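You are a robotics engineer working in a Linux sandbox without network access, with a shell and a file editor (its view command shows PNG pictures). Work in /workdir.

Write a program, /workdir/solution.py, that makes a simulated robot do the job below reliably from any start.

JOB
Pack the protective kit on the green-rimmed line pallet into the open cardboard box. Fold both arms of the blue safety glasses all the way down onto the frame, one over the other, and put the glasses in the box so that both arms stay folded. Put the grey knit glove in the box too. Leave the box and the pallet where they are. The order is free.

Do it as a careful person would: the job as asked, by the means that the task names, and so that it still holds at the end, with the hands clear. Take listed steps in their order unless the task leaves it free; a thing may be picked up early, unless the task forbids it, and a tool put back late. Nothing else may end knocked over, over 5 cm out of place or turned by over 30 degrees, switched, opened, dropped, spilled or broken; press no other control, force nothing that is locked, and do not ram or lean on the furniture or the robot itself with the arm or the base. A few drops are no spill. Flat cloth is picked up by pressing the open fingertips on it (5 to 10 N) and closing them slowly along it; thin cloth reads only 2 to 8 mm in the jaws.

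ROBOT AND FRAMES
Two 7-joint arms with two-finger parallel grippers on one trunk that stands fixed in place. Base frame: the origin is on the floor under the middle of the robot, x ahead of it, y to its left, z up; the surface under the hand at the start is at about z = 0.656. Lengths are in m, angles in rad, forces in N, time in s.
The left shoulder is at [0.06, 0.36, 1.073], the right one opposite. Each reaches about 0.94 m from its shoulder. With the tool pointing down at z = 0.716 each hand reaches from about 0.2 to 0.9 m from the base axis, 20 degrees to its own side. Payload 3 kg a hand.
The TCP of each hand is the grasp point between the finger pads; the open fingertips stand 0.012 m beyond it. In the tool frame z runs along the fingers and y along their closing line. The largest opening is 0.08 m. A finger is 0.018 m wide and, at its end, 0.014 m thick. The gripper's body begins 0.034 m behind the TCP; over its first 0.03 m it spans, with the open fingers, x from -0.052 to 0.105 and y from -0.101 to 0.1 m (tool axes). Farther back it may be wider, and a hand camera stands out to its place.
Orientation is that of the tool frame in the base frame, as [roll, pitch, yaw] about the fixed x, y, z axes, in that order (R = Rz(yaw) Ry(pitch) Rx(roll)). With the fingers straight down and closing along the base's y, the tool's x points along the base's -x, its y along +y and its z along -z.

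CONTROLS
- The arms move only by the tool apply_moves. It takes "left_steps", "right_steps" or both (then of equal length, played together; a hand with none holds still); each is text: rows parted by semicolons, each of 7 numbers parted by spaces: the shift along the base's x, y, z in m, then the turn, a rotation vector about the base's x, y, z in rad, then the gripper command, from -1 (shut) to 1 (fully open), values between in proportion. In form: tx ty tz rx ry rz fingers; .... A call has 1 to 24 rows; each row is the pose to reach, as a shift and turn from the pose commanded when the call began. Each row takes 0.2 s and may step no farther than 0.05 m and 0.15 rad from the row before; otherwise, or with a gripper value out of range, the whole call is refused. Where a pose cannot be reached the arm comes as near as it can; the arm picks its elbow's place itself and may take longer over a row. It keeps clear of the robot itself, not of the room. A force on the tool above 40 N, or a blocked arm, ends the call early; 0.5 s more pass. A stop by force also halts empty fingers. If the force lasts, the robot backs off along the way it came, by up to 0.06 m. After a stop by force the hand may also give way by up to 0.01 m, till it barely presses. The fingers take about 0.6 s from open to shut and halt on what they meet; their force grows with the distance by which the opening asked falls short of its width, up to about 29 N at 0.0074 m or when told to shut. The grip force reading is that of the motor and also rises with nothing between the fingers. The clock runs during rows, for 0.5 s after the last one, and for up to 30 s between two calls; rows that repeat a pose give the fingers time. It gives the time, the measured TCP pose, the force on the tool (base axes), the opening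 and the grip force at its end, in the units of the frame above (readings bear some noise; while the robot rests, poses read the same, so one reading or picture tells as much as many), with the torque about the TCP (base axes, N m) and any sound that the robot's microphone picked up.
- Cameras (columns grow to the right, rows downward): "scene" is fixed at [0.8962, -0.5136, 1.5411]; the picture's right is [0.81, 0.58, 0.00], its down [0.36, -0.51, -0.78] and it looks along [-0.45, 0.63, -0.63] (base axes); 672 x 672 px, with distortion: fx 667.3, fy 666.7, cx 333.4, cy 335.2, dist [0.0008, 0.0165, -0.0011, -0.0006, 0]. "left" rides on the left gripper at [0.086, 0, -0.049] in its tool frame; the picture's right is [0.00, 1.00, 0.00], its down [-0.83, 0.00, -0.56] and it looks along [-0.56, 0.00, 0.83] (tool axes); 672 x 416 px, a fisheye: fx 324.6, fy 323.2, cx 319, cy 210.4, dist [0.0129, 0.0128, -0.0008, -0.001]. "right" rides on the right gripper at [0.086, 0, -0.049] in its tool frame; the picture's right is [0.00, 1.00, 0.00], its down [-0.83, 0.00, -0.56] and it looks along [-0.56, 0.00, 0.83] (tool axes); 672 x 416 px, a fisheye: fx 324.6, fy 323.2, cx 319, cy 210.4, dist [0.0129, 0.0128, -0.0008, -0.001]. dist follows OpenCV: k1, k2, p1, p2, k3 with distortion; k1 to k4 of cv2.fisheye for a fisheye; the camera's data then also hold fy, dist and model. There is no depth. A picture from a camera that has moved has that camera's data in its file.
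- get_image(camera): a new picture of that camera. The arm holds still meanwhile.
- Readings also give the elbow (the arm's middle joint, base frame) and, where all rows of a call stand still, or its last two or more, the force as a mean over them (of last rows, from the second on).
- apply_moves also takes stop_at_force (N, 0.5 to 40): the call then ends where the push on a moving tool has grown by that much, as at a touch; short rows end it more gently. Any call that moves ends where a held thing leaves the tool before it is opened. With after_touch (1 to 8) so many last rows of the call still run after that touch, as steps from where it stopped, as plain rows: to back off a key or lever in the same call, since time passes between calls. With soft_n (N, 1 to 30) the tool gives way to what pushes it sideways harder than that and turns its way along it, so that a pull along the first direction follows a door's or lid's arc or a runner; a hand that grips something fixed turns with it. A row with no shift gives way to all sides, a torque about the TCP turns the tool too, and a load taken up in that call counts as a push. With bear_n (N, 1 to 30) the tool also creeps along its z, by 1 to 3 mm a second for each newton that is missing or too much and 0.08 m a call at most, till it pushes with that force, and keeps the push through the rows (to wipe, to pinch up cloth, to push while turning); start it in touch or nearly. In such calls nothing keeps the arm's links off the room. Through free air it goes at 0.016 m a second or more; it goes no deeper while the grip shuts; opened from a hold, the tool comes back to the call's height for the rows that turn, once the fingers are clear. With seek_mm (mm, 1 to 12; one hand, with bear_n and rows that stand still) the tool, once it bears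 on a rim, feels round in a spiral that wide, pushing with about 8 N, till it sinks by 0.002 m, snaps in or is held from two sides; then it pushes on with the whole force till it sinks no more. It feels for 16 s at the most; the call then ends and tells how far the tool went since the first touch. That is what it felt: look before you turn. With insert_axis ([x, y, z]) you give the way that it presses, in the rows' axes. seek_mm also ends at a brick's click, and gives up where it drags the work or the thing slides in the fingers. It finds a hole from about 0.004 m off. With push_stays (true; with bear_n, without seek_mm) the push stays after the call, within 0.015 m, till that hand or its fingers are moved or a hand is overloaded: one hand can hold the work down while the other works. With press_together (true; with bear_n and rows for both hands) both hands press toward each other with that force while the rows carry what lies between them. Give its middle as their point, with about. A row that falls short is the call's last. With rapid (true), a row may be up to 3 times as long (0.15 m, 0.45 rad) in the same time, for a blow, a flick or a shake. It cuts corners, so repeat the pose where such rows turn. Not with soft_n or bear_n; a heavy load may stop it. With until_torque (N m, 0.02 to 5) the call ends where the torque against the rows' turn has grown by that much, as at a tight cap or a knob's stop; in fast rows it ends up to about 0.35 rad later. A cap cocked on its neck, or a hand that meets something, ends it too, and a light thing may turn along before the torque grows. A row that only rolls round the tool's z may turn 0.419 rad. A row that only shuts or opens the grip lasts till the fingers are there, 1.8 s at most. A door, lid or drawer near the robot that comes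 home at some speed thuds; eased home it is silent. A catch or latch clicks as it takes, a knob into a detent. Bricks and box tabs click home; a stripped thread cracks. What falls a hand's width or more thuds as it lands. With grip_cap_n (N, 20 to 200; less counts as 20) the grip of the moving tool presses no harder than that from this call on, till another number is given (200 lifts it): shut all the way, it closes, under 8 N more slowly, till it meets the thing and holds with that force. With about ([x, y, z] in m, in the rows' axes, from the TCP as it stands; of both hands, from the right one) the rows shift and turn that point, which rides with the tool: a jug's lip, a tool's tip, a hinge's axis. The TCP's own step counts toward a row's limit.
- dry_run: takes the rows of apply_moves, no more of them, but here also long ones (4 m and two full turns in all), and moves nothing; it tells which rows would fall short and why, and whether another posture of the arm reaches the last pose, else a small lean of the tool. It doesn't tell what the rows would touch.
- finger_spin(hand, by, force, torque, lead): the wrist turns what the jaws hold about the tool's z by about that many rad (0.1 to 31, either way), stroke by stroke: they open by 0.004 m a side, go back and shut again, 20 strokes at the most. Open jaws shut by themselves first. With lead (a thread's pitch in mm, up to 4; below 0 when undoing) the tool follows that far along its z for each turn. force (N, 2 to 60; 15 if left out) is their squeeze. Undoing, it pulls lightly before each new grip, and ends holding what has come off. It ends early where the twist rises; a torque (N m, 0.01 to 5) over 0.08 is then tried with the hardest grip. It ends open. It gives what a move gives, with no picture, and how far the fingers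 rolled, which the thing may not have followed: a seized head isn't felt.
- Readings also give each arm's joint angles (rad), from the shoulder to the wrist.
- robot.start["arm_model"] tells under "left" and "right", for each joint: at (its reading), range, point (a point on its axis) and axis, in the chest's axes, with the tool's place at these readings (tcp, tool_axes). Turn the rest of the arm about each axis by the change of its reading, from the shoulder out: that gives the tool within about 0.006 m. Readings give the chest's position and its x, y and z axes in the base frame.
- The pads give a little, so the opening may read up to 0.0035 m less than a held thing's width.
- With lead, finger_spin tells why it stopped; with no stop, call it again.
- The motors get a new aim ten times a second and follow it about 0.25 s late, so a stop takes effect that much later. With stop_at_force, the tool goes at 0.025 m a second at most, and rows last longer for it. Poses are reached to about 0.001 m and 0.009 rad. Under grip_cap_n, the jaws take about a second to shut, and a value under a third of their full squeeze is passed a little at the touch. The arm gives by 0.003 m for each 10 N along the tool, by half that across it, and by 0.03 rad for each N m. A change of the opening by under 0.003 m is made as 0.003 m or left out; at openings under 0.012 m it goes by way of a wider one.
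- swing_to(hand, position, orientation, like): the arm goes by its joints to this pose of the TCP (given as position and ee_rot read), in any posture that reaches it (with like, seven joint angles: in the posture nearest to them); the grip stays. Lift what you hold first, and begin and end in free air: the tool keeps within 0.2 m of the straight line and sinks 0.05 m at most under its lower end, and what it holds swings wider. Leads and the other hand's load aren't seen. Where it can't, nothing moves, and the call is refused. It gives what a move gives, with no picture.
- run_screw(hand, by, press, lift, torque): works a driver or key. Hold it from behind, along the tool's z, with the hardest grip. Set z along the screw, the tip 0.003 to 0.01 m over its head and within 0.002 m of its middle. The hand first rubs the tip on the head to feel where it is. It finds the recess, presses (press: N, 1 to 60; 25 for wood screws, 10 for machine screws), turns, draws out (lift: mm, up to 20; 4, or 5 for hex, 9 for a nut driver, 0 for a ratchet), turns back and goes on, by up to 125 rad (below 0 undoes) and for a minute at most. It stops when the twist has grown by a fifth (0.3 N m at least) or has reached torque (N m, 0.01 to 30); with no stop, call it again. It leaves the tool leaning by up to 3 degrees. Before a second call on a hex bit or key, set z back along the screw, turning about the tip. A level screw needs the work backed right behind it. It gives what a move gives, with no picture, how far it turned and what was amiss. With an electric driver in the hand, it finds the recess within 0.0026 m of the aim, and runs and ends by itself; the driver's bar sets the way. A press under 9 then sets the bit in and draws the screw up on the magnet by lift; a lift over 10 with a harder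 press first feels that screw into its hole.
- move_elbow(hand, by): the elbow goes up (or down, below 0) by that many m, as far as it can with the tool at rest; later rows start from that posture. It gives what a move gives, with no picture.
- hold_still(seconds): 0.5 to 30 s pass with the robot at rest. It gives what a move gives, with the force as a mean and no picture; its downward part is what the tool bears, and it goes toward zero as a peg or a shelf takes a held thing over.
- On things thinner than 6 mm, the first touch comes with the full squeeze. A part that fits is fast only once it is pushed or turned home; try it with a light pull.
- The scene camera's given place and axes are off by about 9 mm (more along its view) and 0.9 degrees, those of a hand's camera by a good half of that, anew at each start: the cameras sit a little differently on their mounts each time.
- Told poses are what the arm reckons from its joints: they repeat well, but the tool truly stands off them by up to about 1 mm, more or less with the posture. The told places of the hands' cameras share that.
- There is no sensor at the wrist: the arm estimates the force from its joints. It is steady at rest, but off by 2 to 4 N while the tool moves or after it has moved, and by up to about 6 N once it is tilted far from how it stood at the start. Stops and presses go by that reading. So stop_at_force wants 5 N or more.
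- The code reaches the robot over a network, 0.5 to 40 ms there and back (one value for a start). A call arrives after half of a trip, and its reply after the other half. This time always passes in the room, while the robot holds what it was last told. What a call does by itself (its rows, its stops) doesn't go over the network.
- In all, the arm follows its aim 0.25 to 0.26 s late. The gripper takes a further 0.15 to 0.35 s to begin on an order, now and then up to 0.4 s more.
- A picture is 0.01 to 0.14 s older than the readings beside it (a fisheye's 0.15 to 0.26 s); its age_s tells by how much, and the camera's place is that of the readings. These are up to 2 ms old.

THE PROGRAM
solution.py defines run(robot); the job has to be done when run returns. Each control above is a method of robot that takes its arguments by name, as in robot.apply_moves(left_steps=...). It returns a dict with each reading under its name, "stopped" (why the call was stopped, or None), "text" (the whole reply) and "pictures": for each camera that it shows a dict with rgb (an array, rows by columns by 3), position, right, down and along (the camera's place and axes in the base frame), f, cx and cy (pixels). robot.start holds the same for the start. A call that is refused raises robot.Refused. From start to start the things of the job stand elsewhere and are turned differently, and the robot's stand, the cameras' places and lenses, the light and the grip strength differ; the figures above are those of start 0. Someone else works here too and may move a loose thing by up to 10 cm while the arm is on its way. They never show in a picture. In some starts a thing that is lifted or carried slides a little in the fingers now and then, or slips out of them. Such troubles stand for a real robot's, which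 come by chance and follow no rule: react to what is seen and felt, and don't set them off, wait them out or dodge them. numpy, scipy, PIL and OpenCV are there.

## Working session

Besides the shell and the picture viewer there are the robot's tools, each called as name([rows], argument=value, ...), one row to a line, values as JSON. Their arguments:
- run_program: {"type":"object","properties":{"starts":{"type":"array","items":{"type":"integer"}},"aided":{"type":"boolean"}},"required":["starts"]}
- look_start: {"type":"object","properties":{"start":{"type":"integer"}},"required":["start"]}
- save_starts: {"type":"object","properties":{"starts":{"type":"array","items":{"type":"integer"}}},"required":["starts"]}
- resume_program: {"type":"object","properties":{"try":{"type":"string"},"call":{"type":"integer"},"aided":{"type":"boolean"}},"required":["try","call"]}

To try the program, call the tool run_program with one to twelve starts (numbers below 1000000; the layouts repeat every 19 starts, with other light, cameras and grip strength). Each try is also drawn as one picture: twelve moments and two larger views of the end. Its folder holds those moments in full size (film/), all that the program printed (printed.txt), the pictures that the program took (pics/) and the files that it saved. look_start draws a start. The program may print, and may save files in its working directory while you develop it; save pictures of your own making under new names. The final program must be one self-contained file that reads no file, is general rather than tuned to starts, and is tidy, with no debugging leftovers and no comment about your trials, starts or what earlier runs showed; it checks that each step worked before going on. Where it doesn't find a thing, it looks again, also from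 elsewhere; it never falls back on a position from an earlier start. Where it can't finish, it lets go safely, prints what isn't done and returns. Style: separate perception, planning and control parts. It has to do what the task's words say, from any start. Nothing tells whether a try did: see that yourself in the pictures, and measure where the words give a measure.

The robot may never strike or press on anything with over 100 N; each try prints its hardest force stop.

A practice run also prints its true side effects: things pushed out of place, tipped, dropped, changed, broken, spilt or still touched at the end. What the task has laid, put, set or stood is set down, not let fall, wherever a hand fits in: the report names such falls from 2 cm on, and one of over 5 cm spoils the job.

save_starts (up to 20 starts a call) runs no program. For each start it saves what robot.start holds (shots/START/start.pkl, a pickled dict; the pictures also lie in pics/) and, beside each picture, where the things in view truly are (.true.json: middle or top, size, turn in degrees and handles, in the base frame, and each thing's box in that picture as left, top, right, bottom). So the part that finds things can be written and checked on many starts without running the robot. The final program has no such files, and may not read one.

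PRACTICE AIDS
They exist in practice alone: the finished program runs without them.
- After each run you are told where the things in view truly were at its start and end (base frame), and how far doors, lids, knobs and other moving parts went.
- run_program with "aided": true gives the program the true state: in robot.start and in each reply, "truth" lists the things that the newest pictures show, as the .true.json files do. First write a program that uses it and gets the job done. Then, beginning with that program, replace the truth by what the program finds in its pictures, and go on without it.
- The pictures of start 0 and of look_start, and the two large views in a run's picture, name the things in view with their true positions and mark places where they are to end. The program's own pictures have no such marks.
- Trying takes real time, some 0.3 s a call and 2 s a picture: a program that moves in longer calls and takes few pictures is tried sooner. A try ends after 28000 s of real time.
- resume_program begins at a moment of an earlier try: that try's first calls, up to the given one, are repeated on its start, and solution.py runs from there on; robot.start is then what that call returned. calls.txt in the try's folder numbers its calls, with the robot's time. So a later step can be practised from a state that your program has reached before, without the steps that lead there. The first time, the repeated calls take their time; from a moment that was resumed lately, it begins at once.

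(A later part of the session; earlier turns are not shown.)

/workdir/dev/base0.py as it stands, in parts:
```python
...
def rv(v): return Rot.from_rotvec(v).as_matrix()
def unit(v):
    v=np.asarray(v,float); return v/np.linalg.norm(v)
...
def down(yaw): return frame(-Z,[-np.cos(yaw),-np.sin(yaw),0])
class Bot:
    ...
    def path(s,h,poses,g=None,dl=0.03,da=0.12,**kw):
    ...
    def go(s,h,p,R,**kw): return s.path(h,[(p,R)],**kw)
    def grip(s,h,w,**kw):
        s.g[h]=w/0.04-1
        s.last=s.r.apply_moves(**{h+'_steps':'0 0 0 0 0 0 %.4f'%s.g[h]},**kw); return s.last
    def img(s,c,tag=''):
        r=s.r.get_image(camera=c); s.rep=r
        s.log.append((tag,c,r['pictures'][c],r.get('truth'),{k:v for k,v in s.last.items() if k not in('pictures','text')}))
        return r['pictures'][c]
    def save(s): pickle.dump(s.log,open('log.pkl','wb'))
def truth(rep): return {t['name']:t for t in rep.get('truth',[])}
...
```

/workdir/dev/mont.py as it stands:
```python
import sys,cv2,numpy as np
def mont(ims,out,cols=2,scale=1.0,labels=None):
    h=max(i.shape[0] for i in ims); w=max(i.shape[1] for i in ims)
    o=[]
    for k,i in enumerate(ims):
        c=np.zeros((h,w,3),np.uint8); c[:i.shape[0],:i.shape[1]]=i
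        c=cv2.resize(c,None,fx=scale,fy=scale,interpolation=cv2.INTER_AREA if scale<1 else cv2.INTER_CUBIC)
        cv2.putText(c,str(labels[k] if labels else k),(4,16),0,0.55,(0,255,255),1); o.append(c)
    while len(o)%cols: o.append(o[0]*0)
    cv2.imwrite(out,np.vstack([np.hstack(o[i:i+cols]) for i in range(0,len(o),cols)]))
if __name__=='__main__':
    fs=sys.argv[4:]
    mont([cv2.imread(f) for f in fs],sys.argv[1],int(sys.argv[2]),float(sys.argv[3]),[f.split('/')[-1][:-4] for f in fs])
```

View /workdir/tmp/a.png

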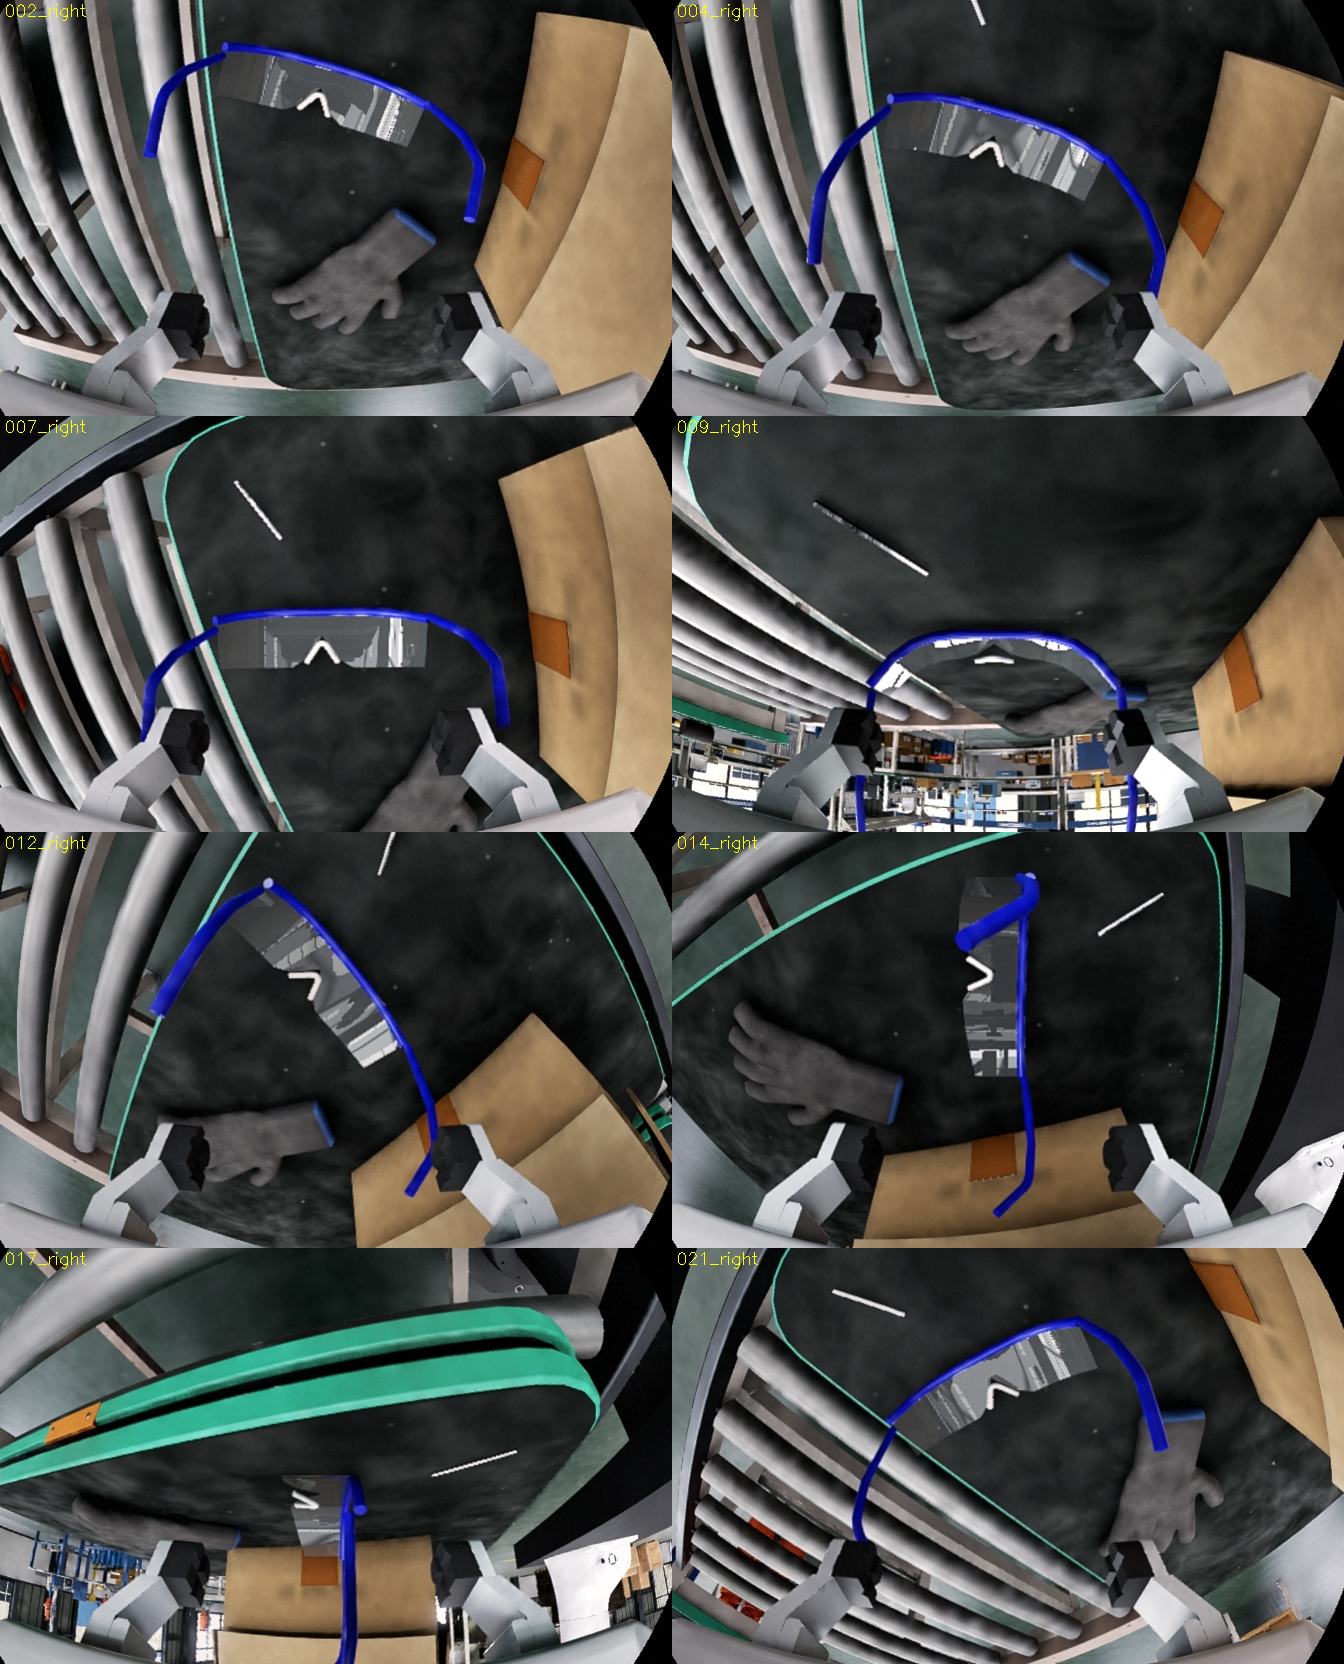

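```bash
cd /workdir; cat > dev/fit0.py <<'EOF'
import pickle,json,numpy as np,cv2,sys
sys.path.insert(0,'dev')
from base0 import *
from scipy.optimize import least_squares
from scipy.spatial import cKDTree
from mont import mont
A=[]
for s in range(19):
    T={}
    for c in ['left','right','scene']:
        for t in json.load(open(f'shots/{s}/pics/000_{c}.true.json'))['things']: T[t['name']]=t
    g=T['safety glasses']; y=np.radians(g['yaw']); R=rv(Z*y)
    A.append([R.T@(np.array(T[n][k])-g['centre']) for n in['glasses left arm','glasses right arm'] for k in['pivot','centre']])
print(np.mean(A,0).round(4))
L=pickle.load(open('runs/002_start0/log.pkl','rb'))
def proj(p,P,dx):
    C=np.column_stack([p['right'],p['down'],p['along']])
    q=(P-p['position'])@C
    q=(q-dx[:3])@rv(dx[3:6])
    r=np.hypot(q[:,0],q[:,1]); th=np.arctan2(r,q[:,2]); k=p['dist']
    td=th*(1+k[0]*th**2+k[1]*th**4+k[2]*th**6+k[3]*th**8)
    return np.c_[p['cx']+p['f']*td*q[:,0]/r,p['cy']+p['fy']*td*q[:,1]/r],np.linalg.norm(q,axis=1)
def blue(rgb):
    f=rgb.astype(int); return (f[...,2]-np.maximum(f[...,0],f[...,1])>35)&(f[...,1]<0.45*f[...,2])|(f[...,2]-np.maximum(f[...,0],f[...,1])>70)&(f[...,1]-f[...,0]<20)
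pix=[]
for l in L:
    m=blue(l[2]['rgb']); m=cv2.morphologyEx(m.astype(np.uint8),cv2.MORPH_CLOSE,np.ones((3,3)))
    d=cv2.distanceTransform(m,cv2.DIST_L2,5)
    y,x=np.nonzero(m); i=np.random.RandomState(0).permutation(len(x))[:1500]; pix.append(np.c_[x,y][i].astype(float))
us=np.array([0,.012,.024,.036,.048,.058,.066,.0715])
def dens(P,n=12): return np.vstack([np.linspace(a,b,n,endpoint=False) for a,b in zip(P[:-1],P[1:])]+[P[-1:]])
x0=np.r_[np.zeros(6),0.485,-0.143,np.radians(73), 0.003,0.004,0.006,0.009,0.015,0.022,0.03,0.04, 0.019, 0.0145,0.023,0.072,0.0,0.0, 0.13,0.155,-0.02,0.0,0]
def model(x):
    w=x[9:17]; vb=x[17]
    half=np.c_[us,us*0+vb,w]; brow=np.vstack([half[::-1]*[-1,1,1],half[1:]])
    out=[dens(brow,6)]
    for sg,v in((-1,x[18]),(1,x[19])):
        out.append(dens(np.array([[sg*x[20],v,0.041],[sg*(x[20]+x[21]),v+x[22],x[23]],[sg*(x[20]+x[26]),v+x[25],x[24]]]),50))
    P=np.vstack(out)@rv([x[27],0,0]).T@rv(Z*x[8]).T+[x[6],x[7],0.72]
    return P
def res(x):
    P=model(x); r=[]
    for l,px in zip(L,pix):
        uv,d=proj(l[2],P,x[:6]); dd,i=cKDTree(uv).query(px)
        r.append(dd*d[i]/324*1000)
    return np.r_[np.concatenate(r),x[:3]*300,x[3:6]*100,(x[6:8]-x0[6:8])*1e4,x[27]*1000]
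s=least_squares(res,x0,loss='soft_l1',f_scale=2,x_scale=0.01,max_nfev=60)
x=s.x; np.set_printoptions(suppress=True,precision=4)
print(x[:6],x[6:8],np.degrees(x[8]),'\nbrow w',x[9:17],'vb',x[17],'v',x[18:20],'u',x[20],x[21:],np.percentile(s.fun,[50,90,97]))
ims=[]
for l in L[1::2]:
    im=l[2]['rgb'][:,:,::-1].copy(); uv,d=proj(l[2],model(x),x[:6])
    for u in uv[::2]: cv2.circle(im,(int(round(u[0])),int(round(u[1]))),0,(0,255,255),-1)
    ims.append(im)
mont(ims,'tmp/a.png')
EOF
python3 dev/fit0.py
```

```text
[[-0.0721  0.0151  0.021 ]
 [-0.0719  0.011   0.08  ]
 [ 0.0719  0.023   0.021 ]
 [ 0.0718  0.0189  0.08  ]]
[-0.0004  0.009  -0.0015  0.0245  0.0024 -0.0034] [ 0.4851 -0.142 ] 73.45226845436235 
brow w [0.0059 0.0058 0.0066 0.0074 0.0136 0.0217 0.0337 0.0523] vb 0.020514137907483722 v [0.0164 0.0234] u 0.0698957068108112 [-0.0011 -0.0035  0.1282  0.1646 -0.0299 -0.0108  0.0015] [1.4338 2.8635 3.5337]
```

View /workdir/tmp/a.png

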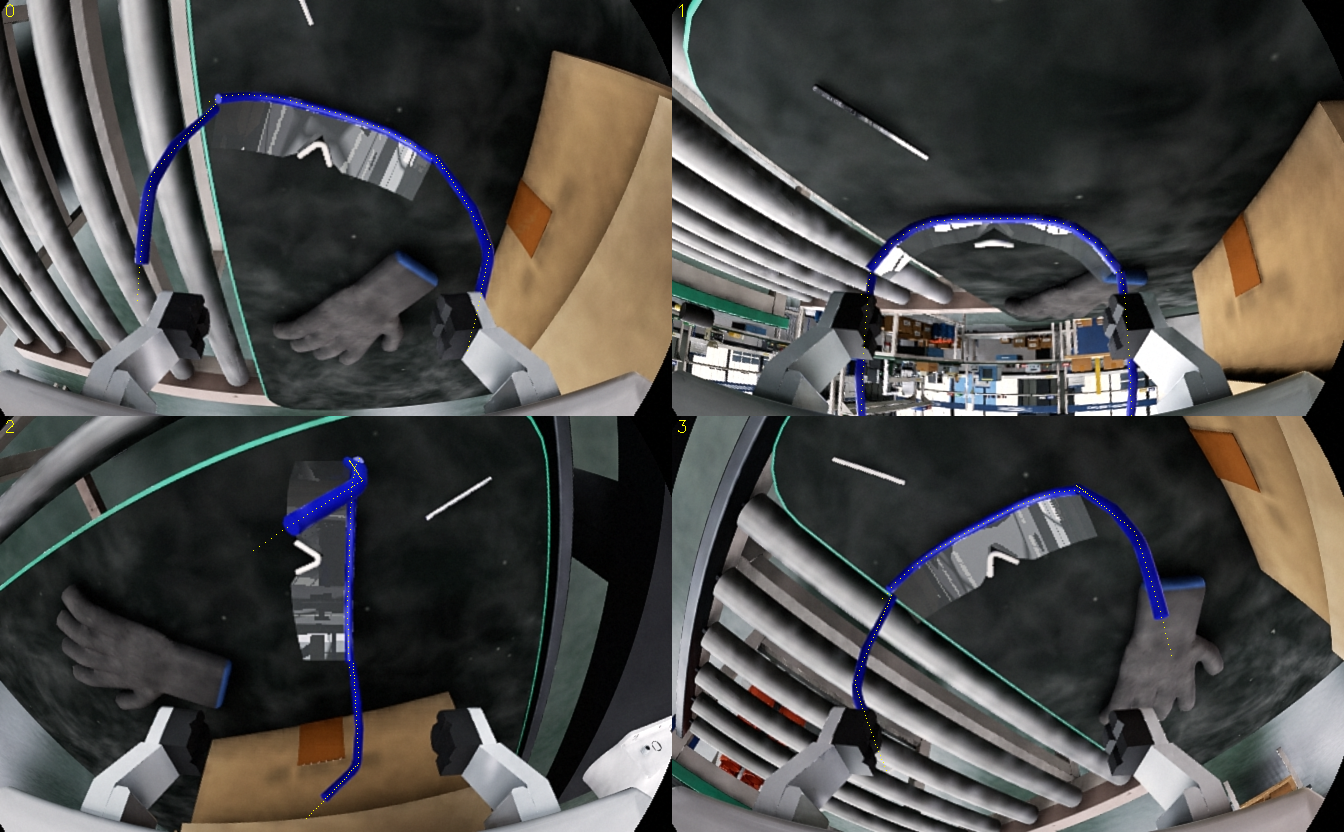

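```bash
cd /workdir; cat dev/base0.py > solution.py; cat >> solution.py <<'EOF'
def st(b,tag=''):
    b.img('scene',tag); T=truth(b.rep); g=T['safety glasses']
    print(tag,g['centre'],g['yaw'],g['tilt'],[ (T[n]['now'],T[n]['pivot']) for n in('glasses left arm','glasses right arm') if n in T],b.last['right_wrist_force'])
def run(robot):
    b=Bot(robot); T=truth(robot.start); g=T['safety glasses']; c=np.array(g['centre']); c[2]=0.72
    y=np.radians(g['yaw']); G=rv(Z*y); W=lambda *p: c+G@np.array(p)
    R=down(y)
    b.path('right',[(W(-0.1,0.013,0.25),R),(W(-0.1,0.013,0.128),R)],g=-1)
    st(b); b.img('right')
    for a in [-5,5,15,25,35,45,55,65,75,85]:
        t=np.radians(a); r=0.075
        # fingertip edge on the arc
        e=np.array([-0.072+r*np.sin(t)-0.003*np.cos(t),0.041+r*np.cos(t)+0.003*np.sin(t)])
        b.go('right',W(e[0]-0.009,0.013,e[1]+0.012),R,dl=0.005)
        st(b,str(a))
        if a in(25,55,85): b.img('right')
    b.go('right',W(-0.02,0.013,0.2),R); st(b); b.img('right')
    b.save()
EOF
```

```text
(no output)
```

run_program(starts=[0], aided=true)

```text
start 0: the program ran to its end; ended at 16 s after 29 calls; force stops 0; side effects: none; picture: runs/003_start0/film.png
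truly, at the start (base frame, m): glasses left arm middle [0.454, -0.209, 0.82], turned to 0.0 degrees (shut 0.0, open 88.0); glasses right arm middle [0.487, -0.069, 0.82], turned to 0.0 degrees (shut 0.0, open 88.0); safety glasses middle [0.485, -0.143, 0.74], turned 73.0 degrees; open carton top [0.538, 0.222, 0.726], turned 91.0 degrees; knit glove middle [0.688, -0.103, 0.733]; open cardboard box middle [0.541, 0.224, 0.84], turned 91.0 degrees
truly, at the end (base frame, m): glasses left arm middle [0.471, -0.152, 0.765], turned to 85.5 degrees (shut 0.0, open 88.0); glasses right arm middle [0.488, -0.069, 0.82], turned to 0.0 degrees (shut 0.0, open 88.0); safety glasses middle [0.485, -0.143, 0.74], turned 73.0 degrees; open carton top [0.538, 0.222, 0.726], turned 91.0 degrees; knit glove middle [0.688, -0.103, 0.733]; open cardboard box middle [0.541, 0.224, 0.84], turned 91.0 degrees; split pin middle [0.375, -0.16, 0.721], turned 20.0 degrees; conveyor roller middle [0.645, -0.19, 0.637], turned to 0.0 degrees (shut 0.0, open 360.0); conveyor roller middle [0.645, -0.065, 0.637], turned to 0.0 degrees (shut 0.0, open 360.0); conveyor roller middle [0.645, -0.315, 0.637], turned to 0.0 degrees (shut 0.0, open 360.0); first pallet turntable middle [0.645, 0.09, 0.708], turned to -0.0 degrees (shut 0.0, open 360.0); line pallet middle [0.645, 0.09, 0.672], turned 0.0 degrees; conveyor roller middle [0.645, 0.06, 0.637], turned to 0.0 degrees (shut 0.0, open 360.0); conveyor roller middle [0.645, -0.44, 0.637], turned to 0.0 degrees (shut 0.0, open 360.0)
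truly, parts that move: glasses left arm turns from 0 (shut) to 88 (open) degrees: 0 at the start, 0 to 85.5 on the way, 85.5 at the end; glasses right arm turns from 0 (shut) to 88 (open) degrees: 0 at the start, 0 to 0 on the way, 0 at the end; conveyor roller turns from 0 (shut) to 360 (open) degrees: 0 at the start, 0 to 0 on the way, 0 at the end; conveyor roller turns from 0 (shut) to 360 (open) degrees: 0 at the start, 0 to 0 on the way, 0 at the end; conveyor roller turns from 0 (shut) to 360 (open) degrees: 0 at the start, 0 to 0 on the way, 0 at the end; conveyor roller turns from 0 (shut) to 360 (open) degrees: 0 at the start, 0 to 0 on the way, 0 at the end; first pallet turntable turns from 0 (shut) to 360 (open) degrees: 0 at the start, 0 to 0 on the way, -0 at the end; conveyor roller turns from 0 (shut) to 360 (open) degrees: 0 at the start, 0 to 0 on the way, 0 at the end
 [0.485, -0.143, 0.74] 73.0 0 [(0.0, [0.45, -0.208, 0.761]), (0.0, [0.484, -0.067, 0.761])] [0.3, 1.7, -0.3]
-5 [0.485, -0.143, 0.74] 73.0 0 [(0.0, [0.45, -0.208, 0.761]), (0.0, [0.484, -0.067, 0.761])] [1.5, 0.2, 1.1]
5 [0.486, -0.142, 0.741] 73.0 4 [(0.2, [0.451, -0.205, 0.766]), (-0.0, [0.484, -0.065, 0.757])] [0.0, -0.5, -1.1]
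15 [0.486, -0.141, 0.741] 73.0 5 [(9.8, [0.451, -0.204, 0.768]), (-0.0, [0.484, -0.064, 0.756])] [-0.2, -0.8, 0.6]
25 [0.486, -0.141, 0.741] 73.0 5 [(21.2, [0.451, -0.204, 0.768]), (-0.0, [0.485, -0.064, 0.756])] [0.0, -1.0, -0.6]
35 [0.486, -0.141, 0.741] 73.0 5 [(31.7, [0.451, -0.204, 0.768]), (-0.0, [0.485, -0.064, 0.756])] [-0.9, 0.9, 1.0]
45 [0.486, -0.142, 0.741] 73.0 4 [(43.0, [0.451, -0.204, 0.767]), (-0.0, [0.485, -0.065, 0.756])] [-0.5, 1.5, 1.3]
55 [0.486, -0.142, 0.74] 73.0 3 [(55.7, [0.45, -0.206, 0.765]), (0.0, [0.484, -0.066, 0.758])] [1.8, 0.5, 1.3]
65 [0.485, -0.143, 0.74] 73.0 0 [(65.2, [0.449, -0.208, 0.761]), (0.0, [0.484, -0.068, 0.761])] [-0.2, -0.1, 0.6]
75 [0.485, -0.143, 0.74] 73.0 0 [(75.5, [0.449, -0.208, 0.761]), (0.0, [0.484, -0.068, 0.761])] [1.4, 0.7, 2.1]
85 [0.485, -0.143, 0.74] 73.0 0 [(85.5, [0.449, -0.208, 0.761]), (0.0, [0.484, -0.068, 0.761])] [-0.2, 1.1, 1.8]
 [0.485, -0.143, 0.74] 73.0 0 [(85.5, [0.449, -0.208, 0.761]), (0.0, [0.484, -0.068, 0.761])] [1.5, 1.4, -0.6]
```

```bash
cd /workdir; cat dev/base0.py > solution.py; cat >> solution.py <<'EOF'
def st(b,tag=''):
    b.img('scene',tag); T=truth(b.rep); g=T['safety glasses']
    print(tag,g['centre'],g['yaw'],g['tilt'],[ T[n]['now'] for n in('glasses left arm','glasses right arm') if n in T],b.last['right_wrist_force'],b.last['right_position'][2],b.last['right_gripper_width'])
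def sg(b,tag=''):
    b.img('scene',tag); T=truth(b.rep); g=T.get('knit glove')
    print(tag,g and (g['centre'],g['top_z'],[c[2] for c in g['corners']]),b.last['right_wrist_force'],b.last['right_position'],b.last['right_gripper_width'],b.last['right_finger_force'])
def run(robot):
    b=Bot(robot); T=truth(robot.start); g=T['safety glasses']; c=np.array(g['centre']); c[2]=0.72
    y=np.radians(g['yaw']); G=rv(Z*y); W=lambda *p: c+G@np.array(p)
    def arc(sg,v,angs,R,r=0.075):
        out=[]
        for a in angs:
            t=np.radians(a)
            e=np.array([-0.072+r*np.sin(t)-0.003*np.cos(t),0.041+r*np.cos(t)+0.003*np.sin(t)])
            out.append((W(sg*(e[0]-0.009),v,e[1]+0.012),R))
        return out
    R=down(y)
    b.path('right',[(W(-0.1,0.013,0.25),R),(W(-0.1,0.013,0.128),R)],g=-1)
    b.path('right',arc(1,.013,range(-5,86,5),R),dl=0.007); st(b)
    for a in (88,90,92):
        b.path('right',arc(1,.013,[a],R)); st(b,str(a))
    R2=down(y-np.pi)
    b.path('right',[(W(-0.02,0.013,0.2),R),(W(0.0,0.013,0.2),down(y-1.57)),(W(0.0,0.013,0.2),R2),(W(0.1,0.021,0.2),R2),(W(0.1,0.021,0.128),R2)]); st(b)
    b.path('right',arc(-1,.021,range(-5,76,5),R2),dl=0.007); st(b)
    for a in (80,84,88,90,92):
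        b.path('right',arc(-1,.021,[a],R2)); st(b,str(a))
    b.go('right',W(0,0,0.1),R2); b.grip('right',0.07); st(b); b.img('right')
    b.go('right',W(0.025,0,0.02),R2,dl=0.01); st(b,'down'); b.img('right')
    b.grip('right',0,grip_cap_n=20); st(b,'shut'); b.img('right')
    b.go('right',W(0.025,0,0.2),R2,dl=0.02); st(b,'up'); b.img('right')
    b.go('right',W(0.025,0,0.021),R2,dl=0.01); b.grip('right',0.07); b.go('right',W(0.025,0,0.15),R2); st(b,'put')
    q=np.array([0.68,-0.098,0.72]); R=down(-0.66)
    b.path('right',[(q+Z*0.15,R)],g=0.6); b.img('right'); sg(b)
    b.go('right',q+Z*0.05,R)
    b.go('right',q+Z*0.008,R,stop_at_force=6); sg(b,'press'); b.img('right')
    rows=';'.join('0 0 0 0 0 0 %.3f'%v for v in np.linspace(0.5,-1,12))+';0 0 0 0 0 0 -1'*3
    b.last=robot.apply_moves(right_steps=rows,bear_n=7); b.g['right']=-1; print(b.last['text'][:400]); sg(b,'shut'); b.img('right')
    for h in (0.06,0.12,0.25):
        b.go('right',q+Z*h,R,dl=0.015); sg(b,'lift'); b.img('right')
    for h in (0.1,0.06):
        b.go('right',q+Z*h,R,dl=0.015); sg(b,'lower')
    b.grip('right',0.06); sg(b,'open'); b.go('right',q+Z*0.2,R); sg(b); b.img('right')
    b.save()
EOF
```

```text
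(no output)
```

run_program(starts=[0], aided=true)

```text
start 0: the program ran to its end; ended at 63 s after 69 calls; force stops 3, the hardest at 49 N; side effects: none; picture: runs/004_start0/film.png
truly, at the start (base frame, m): glasses left arm middle [0.454, -0.209, 0.82], turned to 0.0 degrees (shut 0.0, open 88.0); glasses right arm middle [0.487, -0.069, 0.82], turned to 0.0 degrees (shut 0.0, open 88.0); safety glasses middle [0.485, -0.143, 0.74], turned 73.0 degrees; open carton top [0.538, 0.222, 0.726], turned 91.0 degrees; knit glove middle [0.688, -0.103, 0.733]; open cardboard box middle [0.541, 0.224, 0.84], turned 91.0 degrees
truly, at the end (base frame, m): glasses left arm middle [0.491, -0.149, 0.763], turned to 88.0 degrees (shut 0.0, open 88.0); glasses right arm middle [0.49, -0.122, 0.764], turned to 87.0 degrees (shut 0.0, open 88.0); safety glasses middle [0.506, -0.14, 0.74], turned 75.0 degrees; open carton top [0.538, 0.231, 0.726], turned 90.0 degrees; knit glove middle [0.689, -0.098, 0.733]; open cardboard box middle [0.54, 0.234, 0.84], turned 90.0 degrees; conveyor roller middle [0.645, -0.065, 0.637], turned to 9.9 degrees (shut 0.0, open 360.0); first pallet turntable middle [0.645, 0.094, 0.708], turned to 0.3 degrees (shut 0.0, open 360.0); conveyor roller middle [0.645, -0.19, 0.637], turned to 9.9 degrees (shut 0.0, open 360.0); line pallet middle [0.645, 0.094, 0.672], turned 0.0 degrees; conveyor roller middle [0.645, 0.06, 0.637], turned to 9.9 degrees (shut 0.0, open 360.0); conveyor roller middle [0.645, -0.315, 0.637], turned to 0.0 degrees (shut 0.0, open 360.0); split pin middle [0.376, -0.157, 0.721], turned 20.0 degrees; conveyor roller middle [0.645, 0.185, 0.637], turned to 9.9 degrees (shut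 0.0, open 360.0); conveyor roller middle [0.645, -0.44, 0.637], turned to 0.0 degrees (shut 0.0, open 360.0)
truly, parts that move: glasses left arm turns from 0 (shut) to 88 (open) degrees: 0 at the start, 0 to 88 on the way, 88 at the end; glasses right arm turns from 0 (shut) to 88 (open) degrees: 0 at the start, 0 to 88 on the way, 87 at the end; conveyor roller turns from 0 (shut) to 360 (open) degrees: 0 at the start, 0 to 9.9 on the way, 9.9 at the end; conveyor roller turns from 0 (shut) to 360 (open) degrees: 0 at the start, 0 to 0 on the way, 0 at the end; conveyor roller turns from 0 (shut) to 360 (open) degrees: 0 at the start, 0 to 9.9 on the way, 9.9 at the end; conveyor roller turns from 0 (shut) to 360 (open) degrees: 0 at the start, 0 to 0 on the way, 0 at the end; first pallet turntable turns from 0 (shut) to 360 (open) degrees: 0 at the start, 0 to 0.4 on the way, 0.3 at the end; conveyor roller turns from 0 (shut) to 360 (open) degrees: 0 at the start, 0 to 9.9 on the way, 9.9 at the end
0.487, -0.139, 0.74] 75.0 0 [88.0, 88.0] [-0.2, 3.1, 9.5] 0.7792 0.0001
92 [0.487, -0.139, 0.74] 76.0 1 [88.0, 88.0] [-3.3, 4.1, 25.5] 0.7787 0.0001
 [0.488, -0.14, 0.74] 76.0 0 [88.0, 88.0] [-0.4, 0.7, -0.2] 0.8112 0.0701
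down [0.487, -0.14, 0.74] 76.0 0 [88.0, 88.0] [1.3, 0.7, 1.6] 0.7396 0.0701
shut [0.487, -0.138, 0.74] 73.0 0 [88.0, 88.0] [0.8, -0.4, 0.5] 0.7398 0.0441
STOP stopped in row 2 (right hand): the held thing left the tool; the commanded pose is now the measured one
up [0.487, -0.135, 0.743] 70.0 8 [88.0, 81.5] [0.3, 1.0, 0.0] 0.767 0.0376
put [0.506, -0.14, 0.74] 75.0 0 [88.0, 86.8] [0.8, -0.7, -1.0] 0.8699 0.0698
 ([0.689, -0.099, 0.733], 0.749, [0.735, 0.731, 0.728, 0.736]) [0.3, 0.0, -0.1] [0.68, -0.0973, 0.8693] 0.0638 0.0
STOP stopped in row 2 (right hand): the force on the tool changed by as much as was asked; the commanded pose now lies on the row's line, as far along as the tool got
press ([0.689, -0.098, 0.732], 0.748, [0.726, 0.732, 0.728, 0.736]) [0.0, -0.2, 2.1] [0.68, -0.0977, 0.7509] 0.0638 0.1
clock: 51.8
left_position: [0.6243, 0.1416, 1.2397]
left_ee_rot: [-3.142, -0.002, 3.141]
left_wrist_force: [0.9, -0.3, -1.5]
left_mean force: [0.91, -0.34, -1.55]
left_ft_torque: [0.05, 0.15, 0.01]
left_gripper_width: 0.08
left_finger_force: 0.1
left_joint angles: [0.264, 0.161, 0.119, 1.431, -0.017, 1.552, 0.38]
left_elbow: [0.1851, 0.3162, 1.3719]
right_position: [0.6807, -0.0981, 0.7515]
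right_
shut ([0.69, -0.098, 0.733], 0.752, [0.737, 0.736, 0.736, 0.736]) [-0.3, -1.5, 6.7] [0.6807, -0.0981, 0.7515] 0.0 23.0
STOP stopped in row 2 (right hand): the held thing left the tool; the commanded pose is now the measured one
lift ([0.689, -0.098, 0.733], 0.749, [0.735, 0.731, 0.729, 0.736]) [1.3, 0.8, -0.2] [0.6791, -0.0975, 0.7757] 0.0 22.4
lift ([0.689, -0.098, 0.733], 0.749, [0.735, 0.731, 0.728, 0.736]) [2.1, 2.9, -1.4] [0.6796, -0.0983, 0.8398] 0.0 22.9
lift ([0.689, -0.098, 0.733], 0.749, [0.735, 0.731, 0.728, 0.736]) [0.7, 1.4, -0.4] [0.6804, -0.0982, 0.9699] 0.0 23.1
lower ([0.689, -0.098, 0.733], 0.749, [0.735, 0.731, 0.728, 0.736]) [-0.1, 0.9, 1.1] [0.6798, -0.098, 0.8201] 0.0 22.7
lower ([0.689, -0.098, 0.733], 0.749, [0.735, 0.731, 0.728, 0.736]) [0.4, 0.6, -0.3] [0.6802, -0.0976, 0.7803] 0.0 22.3
open ([0.689, -0.098, 0.733], 0.749, [0.735, 0.731, 0.728, 0.736]) [0.7, 0.6, -0.3] [0.68, -0.0977, 0.7799] 0.0598 0.2
 ([0.689, -0.098, 0.733], 0.749, [0.735, 0.731, 0.728, 0.736]) [1.1, 1.3, 0.2] [0.6798, -0.0982, 0.9202] 0.0598 0.1
```

```bash
cd /workdir; head -c 1300 runs/004_start0/printed.txt; python3 - <<'EOF'
import pickle,sys
sys.path.insert(0,'dev')
from mont import mont
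L=pickle.load(open('runs/004_start0/log.pkl','rb'))
R=[l[2]['rgb'][:,:,::-1] for l in L if l[1]=='right']
mont(R[:8],'tmp/a.png',2,0.9)
EOF
```

```text
 [0.485, -0.143, 0.74] 73.0 2 [86.5, 0.0] [0.2, 1.1, -0.9] 0.7823 0.0
88 [0.485, -0.143, 0.74] 73.0 0 [88.0, 0.0] [0.7, -0.3, 4.5] 0.7797 0.0
90 [0.486, -0.143, 0.74] 73.0 0 [88.0, 0.0] [-3.9, 0.6, 14.0] 0.7793 0.0
92 [0.487, -0.143, 0.74] 73.0 0 [88.0, 0.0] [-5.7, -1.4, 27.9] 0.7789 0.0
STOP stopped in row 16 (right hand): the force on the tool passed its limit at 49 N (the readings are from after the stop); the commanded pose is now the measured one
 [0.487, -0.143, 0.74] 73.0 0 [88.0, 0.0] [0.0, 1.4, 5.3] 0.8967 0.0013
STOP stopped in row 5 (right hand): the force on the tool passed its limit at 47 N (the readings are from after the stop); the commanded pose is now the measured one
 [0.487, -0.141, 0.74] 73.0 0 [88.0, 0.0] [-2.9, 0.0, 10.9] 0.8952 0.0
STOP stopped in row 2 (right hand): the force on the tool passed its limit at 42 N (the readings are from after the stop); the commanded pose is now the measured one
80 [0.487, -0.14, 0.74] 73.0 0 [88.0, 0.0] [-0.2, -0.2, 2.7] 0.892 0.0
84 [0.487, -0.139, 0.74] 76.0 2 [88.0, 85.2] [1.6, 0.6, -0.8] 0.784 0.0
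88 [0.487, -0.139, 0.74] 76.0 1 [88.0, 88.0] [0.8, 0.3, 3.4] 0.7796 0.0001
90 [0.487, -0.139, 0.74] 75.0 0 [88.0, 88.0] [-0.2, 3.1, 9.5] 0.7792 0.0001
92 [0.487, -0.139, 0.74] 76.0 1 [88.0, 88.0] [-3.3, 4.1, 25.5] 0.7787 0.000
```

View /workdir/tmp/a.png

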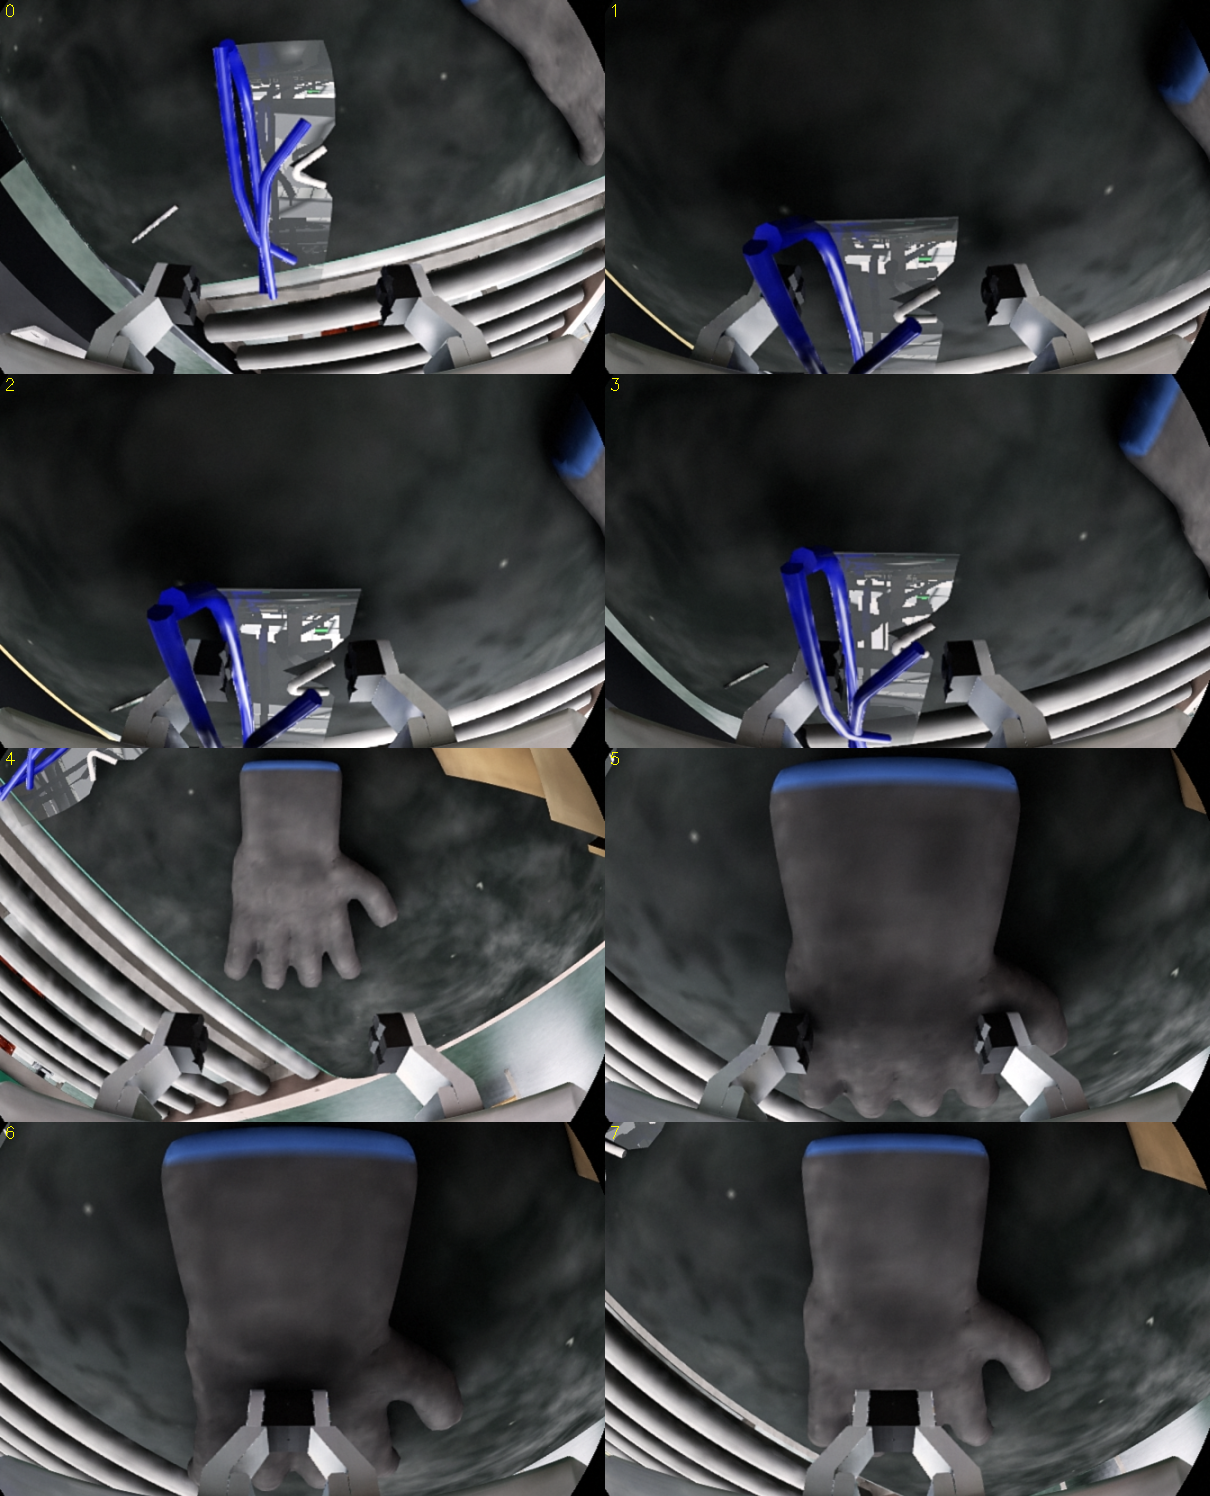

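```bash
cd /workdir
cat > dev/kin0.py <<'EOF'
import numpy as np
from base0 import *
class Kin:
    def __init__(s,m,chest):
        s.q0=np.array(m['at']); s.lim=np.array(m['range']); s.P=np.array(m['point'])+chest
        s.A=np.array([unit(a) for a in m['axis']]); s.tcp=np.array(m['tcp'])+chest
        u,_,vt=np.linalg.svd(np.array(m['tool_axes']).T); s.R0=u@vt
    def fk(s,q):
        R=np.eye(3); t=np.zeros(3); out=[]
        for p,a,d in zip(s.P,s.A,np.array(q)-s.q0):
            Ri=rv(a*d); t=t+R@(p-Ri@p); R=R@Ri; out.append((R,t))
        return out
EOF
python3 - <<'EOF'
import pickle,sys,numpy as np,cv2
sys.path.insert(0,'dev')
from kin0 import *
from mont import mont
np.set_printoptions(suppress=True,precision=3)
d=pickle.load(open('shots/0/start.pkl','rb'))
K=Kin(d['arm_model']['right'],np.array(d['chest position']))
for f in('002','004'):
  L=pickle.load(open(f'runs/{f}_start0/log.pkl','rb')); last=None
  for l in L:
    r=l[4]; q=np.array(r['right_joint angles'])
    if last is not None and np.abs(q-last).max()<0.15: continue
    last=q
    F=K.fk(q); R,t=F[6]; w=F[4][0]@K.P[4]+F[4][1]; e=np.array(r['right_elbow']); sh=K.P[0]
    n=unit(w-sh); ee=e-sh-n*((e-sh)@n); up=unit(Z-n*n[2])
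    print(q,'err',(R@K.tcp+t-r['right_position']),'swivel %.2f'%np.arctan2(ee@np.cross(n,up),ee@up))
EOF
```

```text
[ 0.173  0.108  0.271  2.375 -0.047  0.663  0.478] err [0. 0. 0.] swivel 0.03
[0.145 0.262 0.251 2.244 0.225 0.965 0.543] err [ 0.001 -0.     0.   ] swivel 0.06
[-1.309 -0.597  2.018  2.705 -0.803 -0.106  1.962] err [ 0. -0.  0.] swivel -0.55
[ 0.047  0.113  0.417  2.477 -0.079  0.562 -0.075] err [0. 0. 0.] swivel 0.05
[ 0.047  0.117  0.417  2.475 -0.096  0.564 -0.728] err [-0.    -0.    -0.001] swivel 0.05
[ 0.115  0.237  0.129  2.623  1.55   0.394 -2.529] err [ 0. -0.  0.] swivel 0.03
[-0.265  0.11   0.726  2.471 -0.133  0.59   1.367] err [0.001 0.    0.   ] swivel 0.07
[ 0.456  0.375  0.019  2.492 -0.037  0.276 -0.768] err [ 0. -0.  0.] swivel 0.01
[ 1.925  0.862 -1.347  2.208  1.148  0.972  1.754] err [ 0. -0.  0.] swivel -0.83
[ 1.773  0.918 -1.117  2.363  1.307  0.824  1.538] err [0.    0.001 0.   ] swivel -0.82
[ 1.868  0.838 -1.34   2.33   1.1    0.948  1.651] err [-0. -0. -0.] swivel -0.81
[ 1.192  0.946 -0.99   1.658  0.895  1.051  0.564] err [ 0.001 -0.001  0.   ] swivel -0.74
[ 1.101  1.136 -0.848  1.588  1.025  0.92   0.531] err [-0.     0.    -0.001] swivel -0.77
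[ 1.157  0.97  -0.93   1.655  0.899  1.004  0.571] err [-0.  0.  0.] swivel -0.72
[ 1.234  0.806 -1.087  1.621  0.763  1.197  0.634] err [-0.  0.  0.] swivel -0.71
[ 1.15   1.007 -0.916  1.649  0.939  0.977  0.553] err [0. 0. 0.] swivel -0.74
```

```bash
cd /workdir; cat > dev/ov0.py <<'EOF'
import pickle,sys,numpy as np,cv2
sys.path.insert(0,'dev')
from kin0 import *
from mont import mont
def proj(p,P):
    q=(np.atleast_2d(P)-p['position'])@np.column_stack([p['right'],p['down'],p['along']])
    return np.c_[p['cx']+p['f']*q[:,0]/q[:,2],p['cy']+p['fy']*q[:,1]/q[:,2]],q[:,2]
def spheres(K):
    W=K.P[4]; z7=K.R0[:,2]; x6=unit((K.P[6]-W)-z7*((K.P[6]-W)@z7)); y6=-z7; z6=np.cross(x6,y6)
    z5=K.A[4]*np.sign(K.A[4]@(W-K.P[3])); y5=-z6; x5=np.cross(y5,z5)
    S=[]
    for c,r in [((0,0.055,0),.055),((0,0.08,0),.05),((0,0,-.25),.06),((0,0.01,-0.2),.055),((0,0.045,-0.17),.045),((0,0.075,-0.13),.04),((0,0.085,-0.09),.04),((0,0.09,-0.05),.04)]:
        S.append((4,W+np.column_stack([x5,y5,z5])@c,r))
    for c,r in [((0,0,0),.052),((0.045,0,0),.052),((0.088,0.035,0),.048),((0.088,-0.015,0),.048)]:
        S.append((5,W+np.column_stack([x6,y6,z6])@c,r))
    return S
def boxl(lo,hi):
    P=np.array([[x,y,z] for x in(lo[0],hi[0]) for y in(lo[1],hi[1]) for z in(lo[2],hi[2])]); E=[(i,j) for i in range(8) for j in range(i) if bin(i^j).count('1')==1]; return P,E
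ims=[]
def draw(d,r,p,h):
    K=Kin(d['arm_model'][h],np.array(d['chest position'])); F=K.fk(r[h+'_joint angles']); k=2
    im=cv2.resize(p['rgb'][:,:,::-1],None,fx=k,fy=k,interpolation=cv2.INTER_CUBIC)
    for j,c,rad in spheres(K):
        uv,z=proj(p,F[j][0]@c+F[j][1]); cv2.circle(im,tuple((uv[0]*k).astype(int)),int(rad*p['f']/z[0]*k),(0,0,255) if j==4 else (0,160,0),1)
    R=F[6][0]@K.R0; t=F[6][0]@K.tcp+F[6][1]
    for lo,hi,col in [((-.032,-.102,-.1),(.032,.102,-.034),(255,0,0)),((.06,-.022,-.085),(.108,.022,-.035),(255,0,255)),((-.052,-.02,-.08),(-.03,.02,-.035),(255,0,255)),((-.045,-.045,-.16),(.045,.045,-.1),(0,200,200))]:
        P,E=boxl(lo,hi); uv,_=proj(p,P@R.T+t)
        for i,j in E: cv2.line(im,tuple((uv[i]*k).astype(int)),tuple((uv[j]*k).astype(int)),col,1)
    c,z=proj(p,t-R[:,2]*0.13); c=(c[0]*k).astype(int); hw=int(0.22*p['f']/z[0]*k)
    im=cv2.copyMakeBorder(im,900,900,900,900,0)[c[1]+900-hw:c[1]+900+hw,c[0]+900-hw:c[0]+900+hw]
    ims.append(cv2.resize(im,(500,500),interpolation=cv2.INTER_AREA))
for s,h in [(7,'right'),(14,'right'),(5,'left'),(11,'left')]:
    d=pickle.load(open(f'shots/{s}/start.pkl','rb')); draw(d,d,d['pictures']['scene'],h)
d=pickle.load(open('shots/0/start.pkl','rb')); L=[l for l in pickle.load(open('runs/004_start0/log.pkl','rb')) if l[1]=='scene']
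for i in(0,5): draw(d,L[i][4],L[i][2],'right')
mont(ims,'tmp/a.png',3)
EOF
python3 dev/ov0.py
```

```text
(no output)
```

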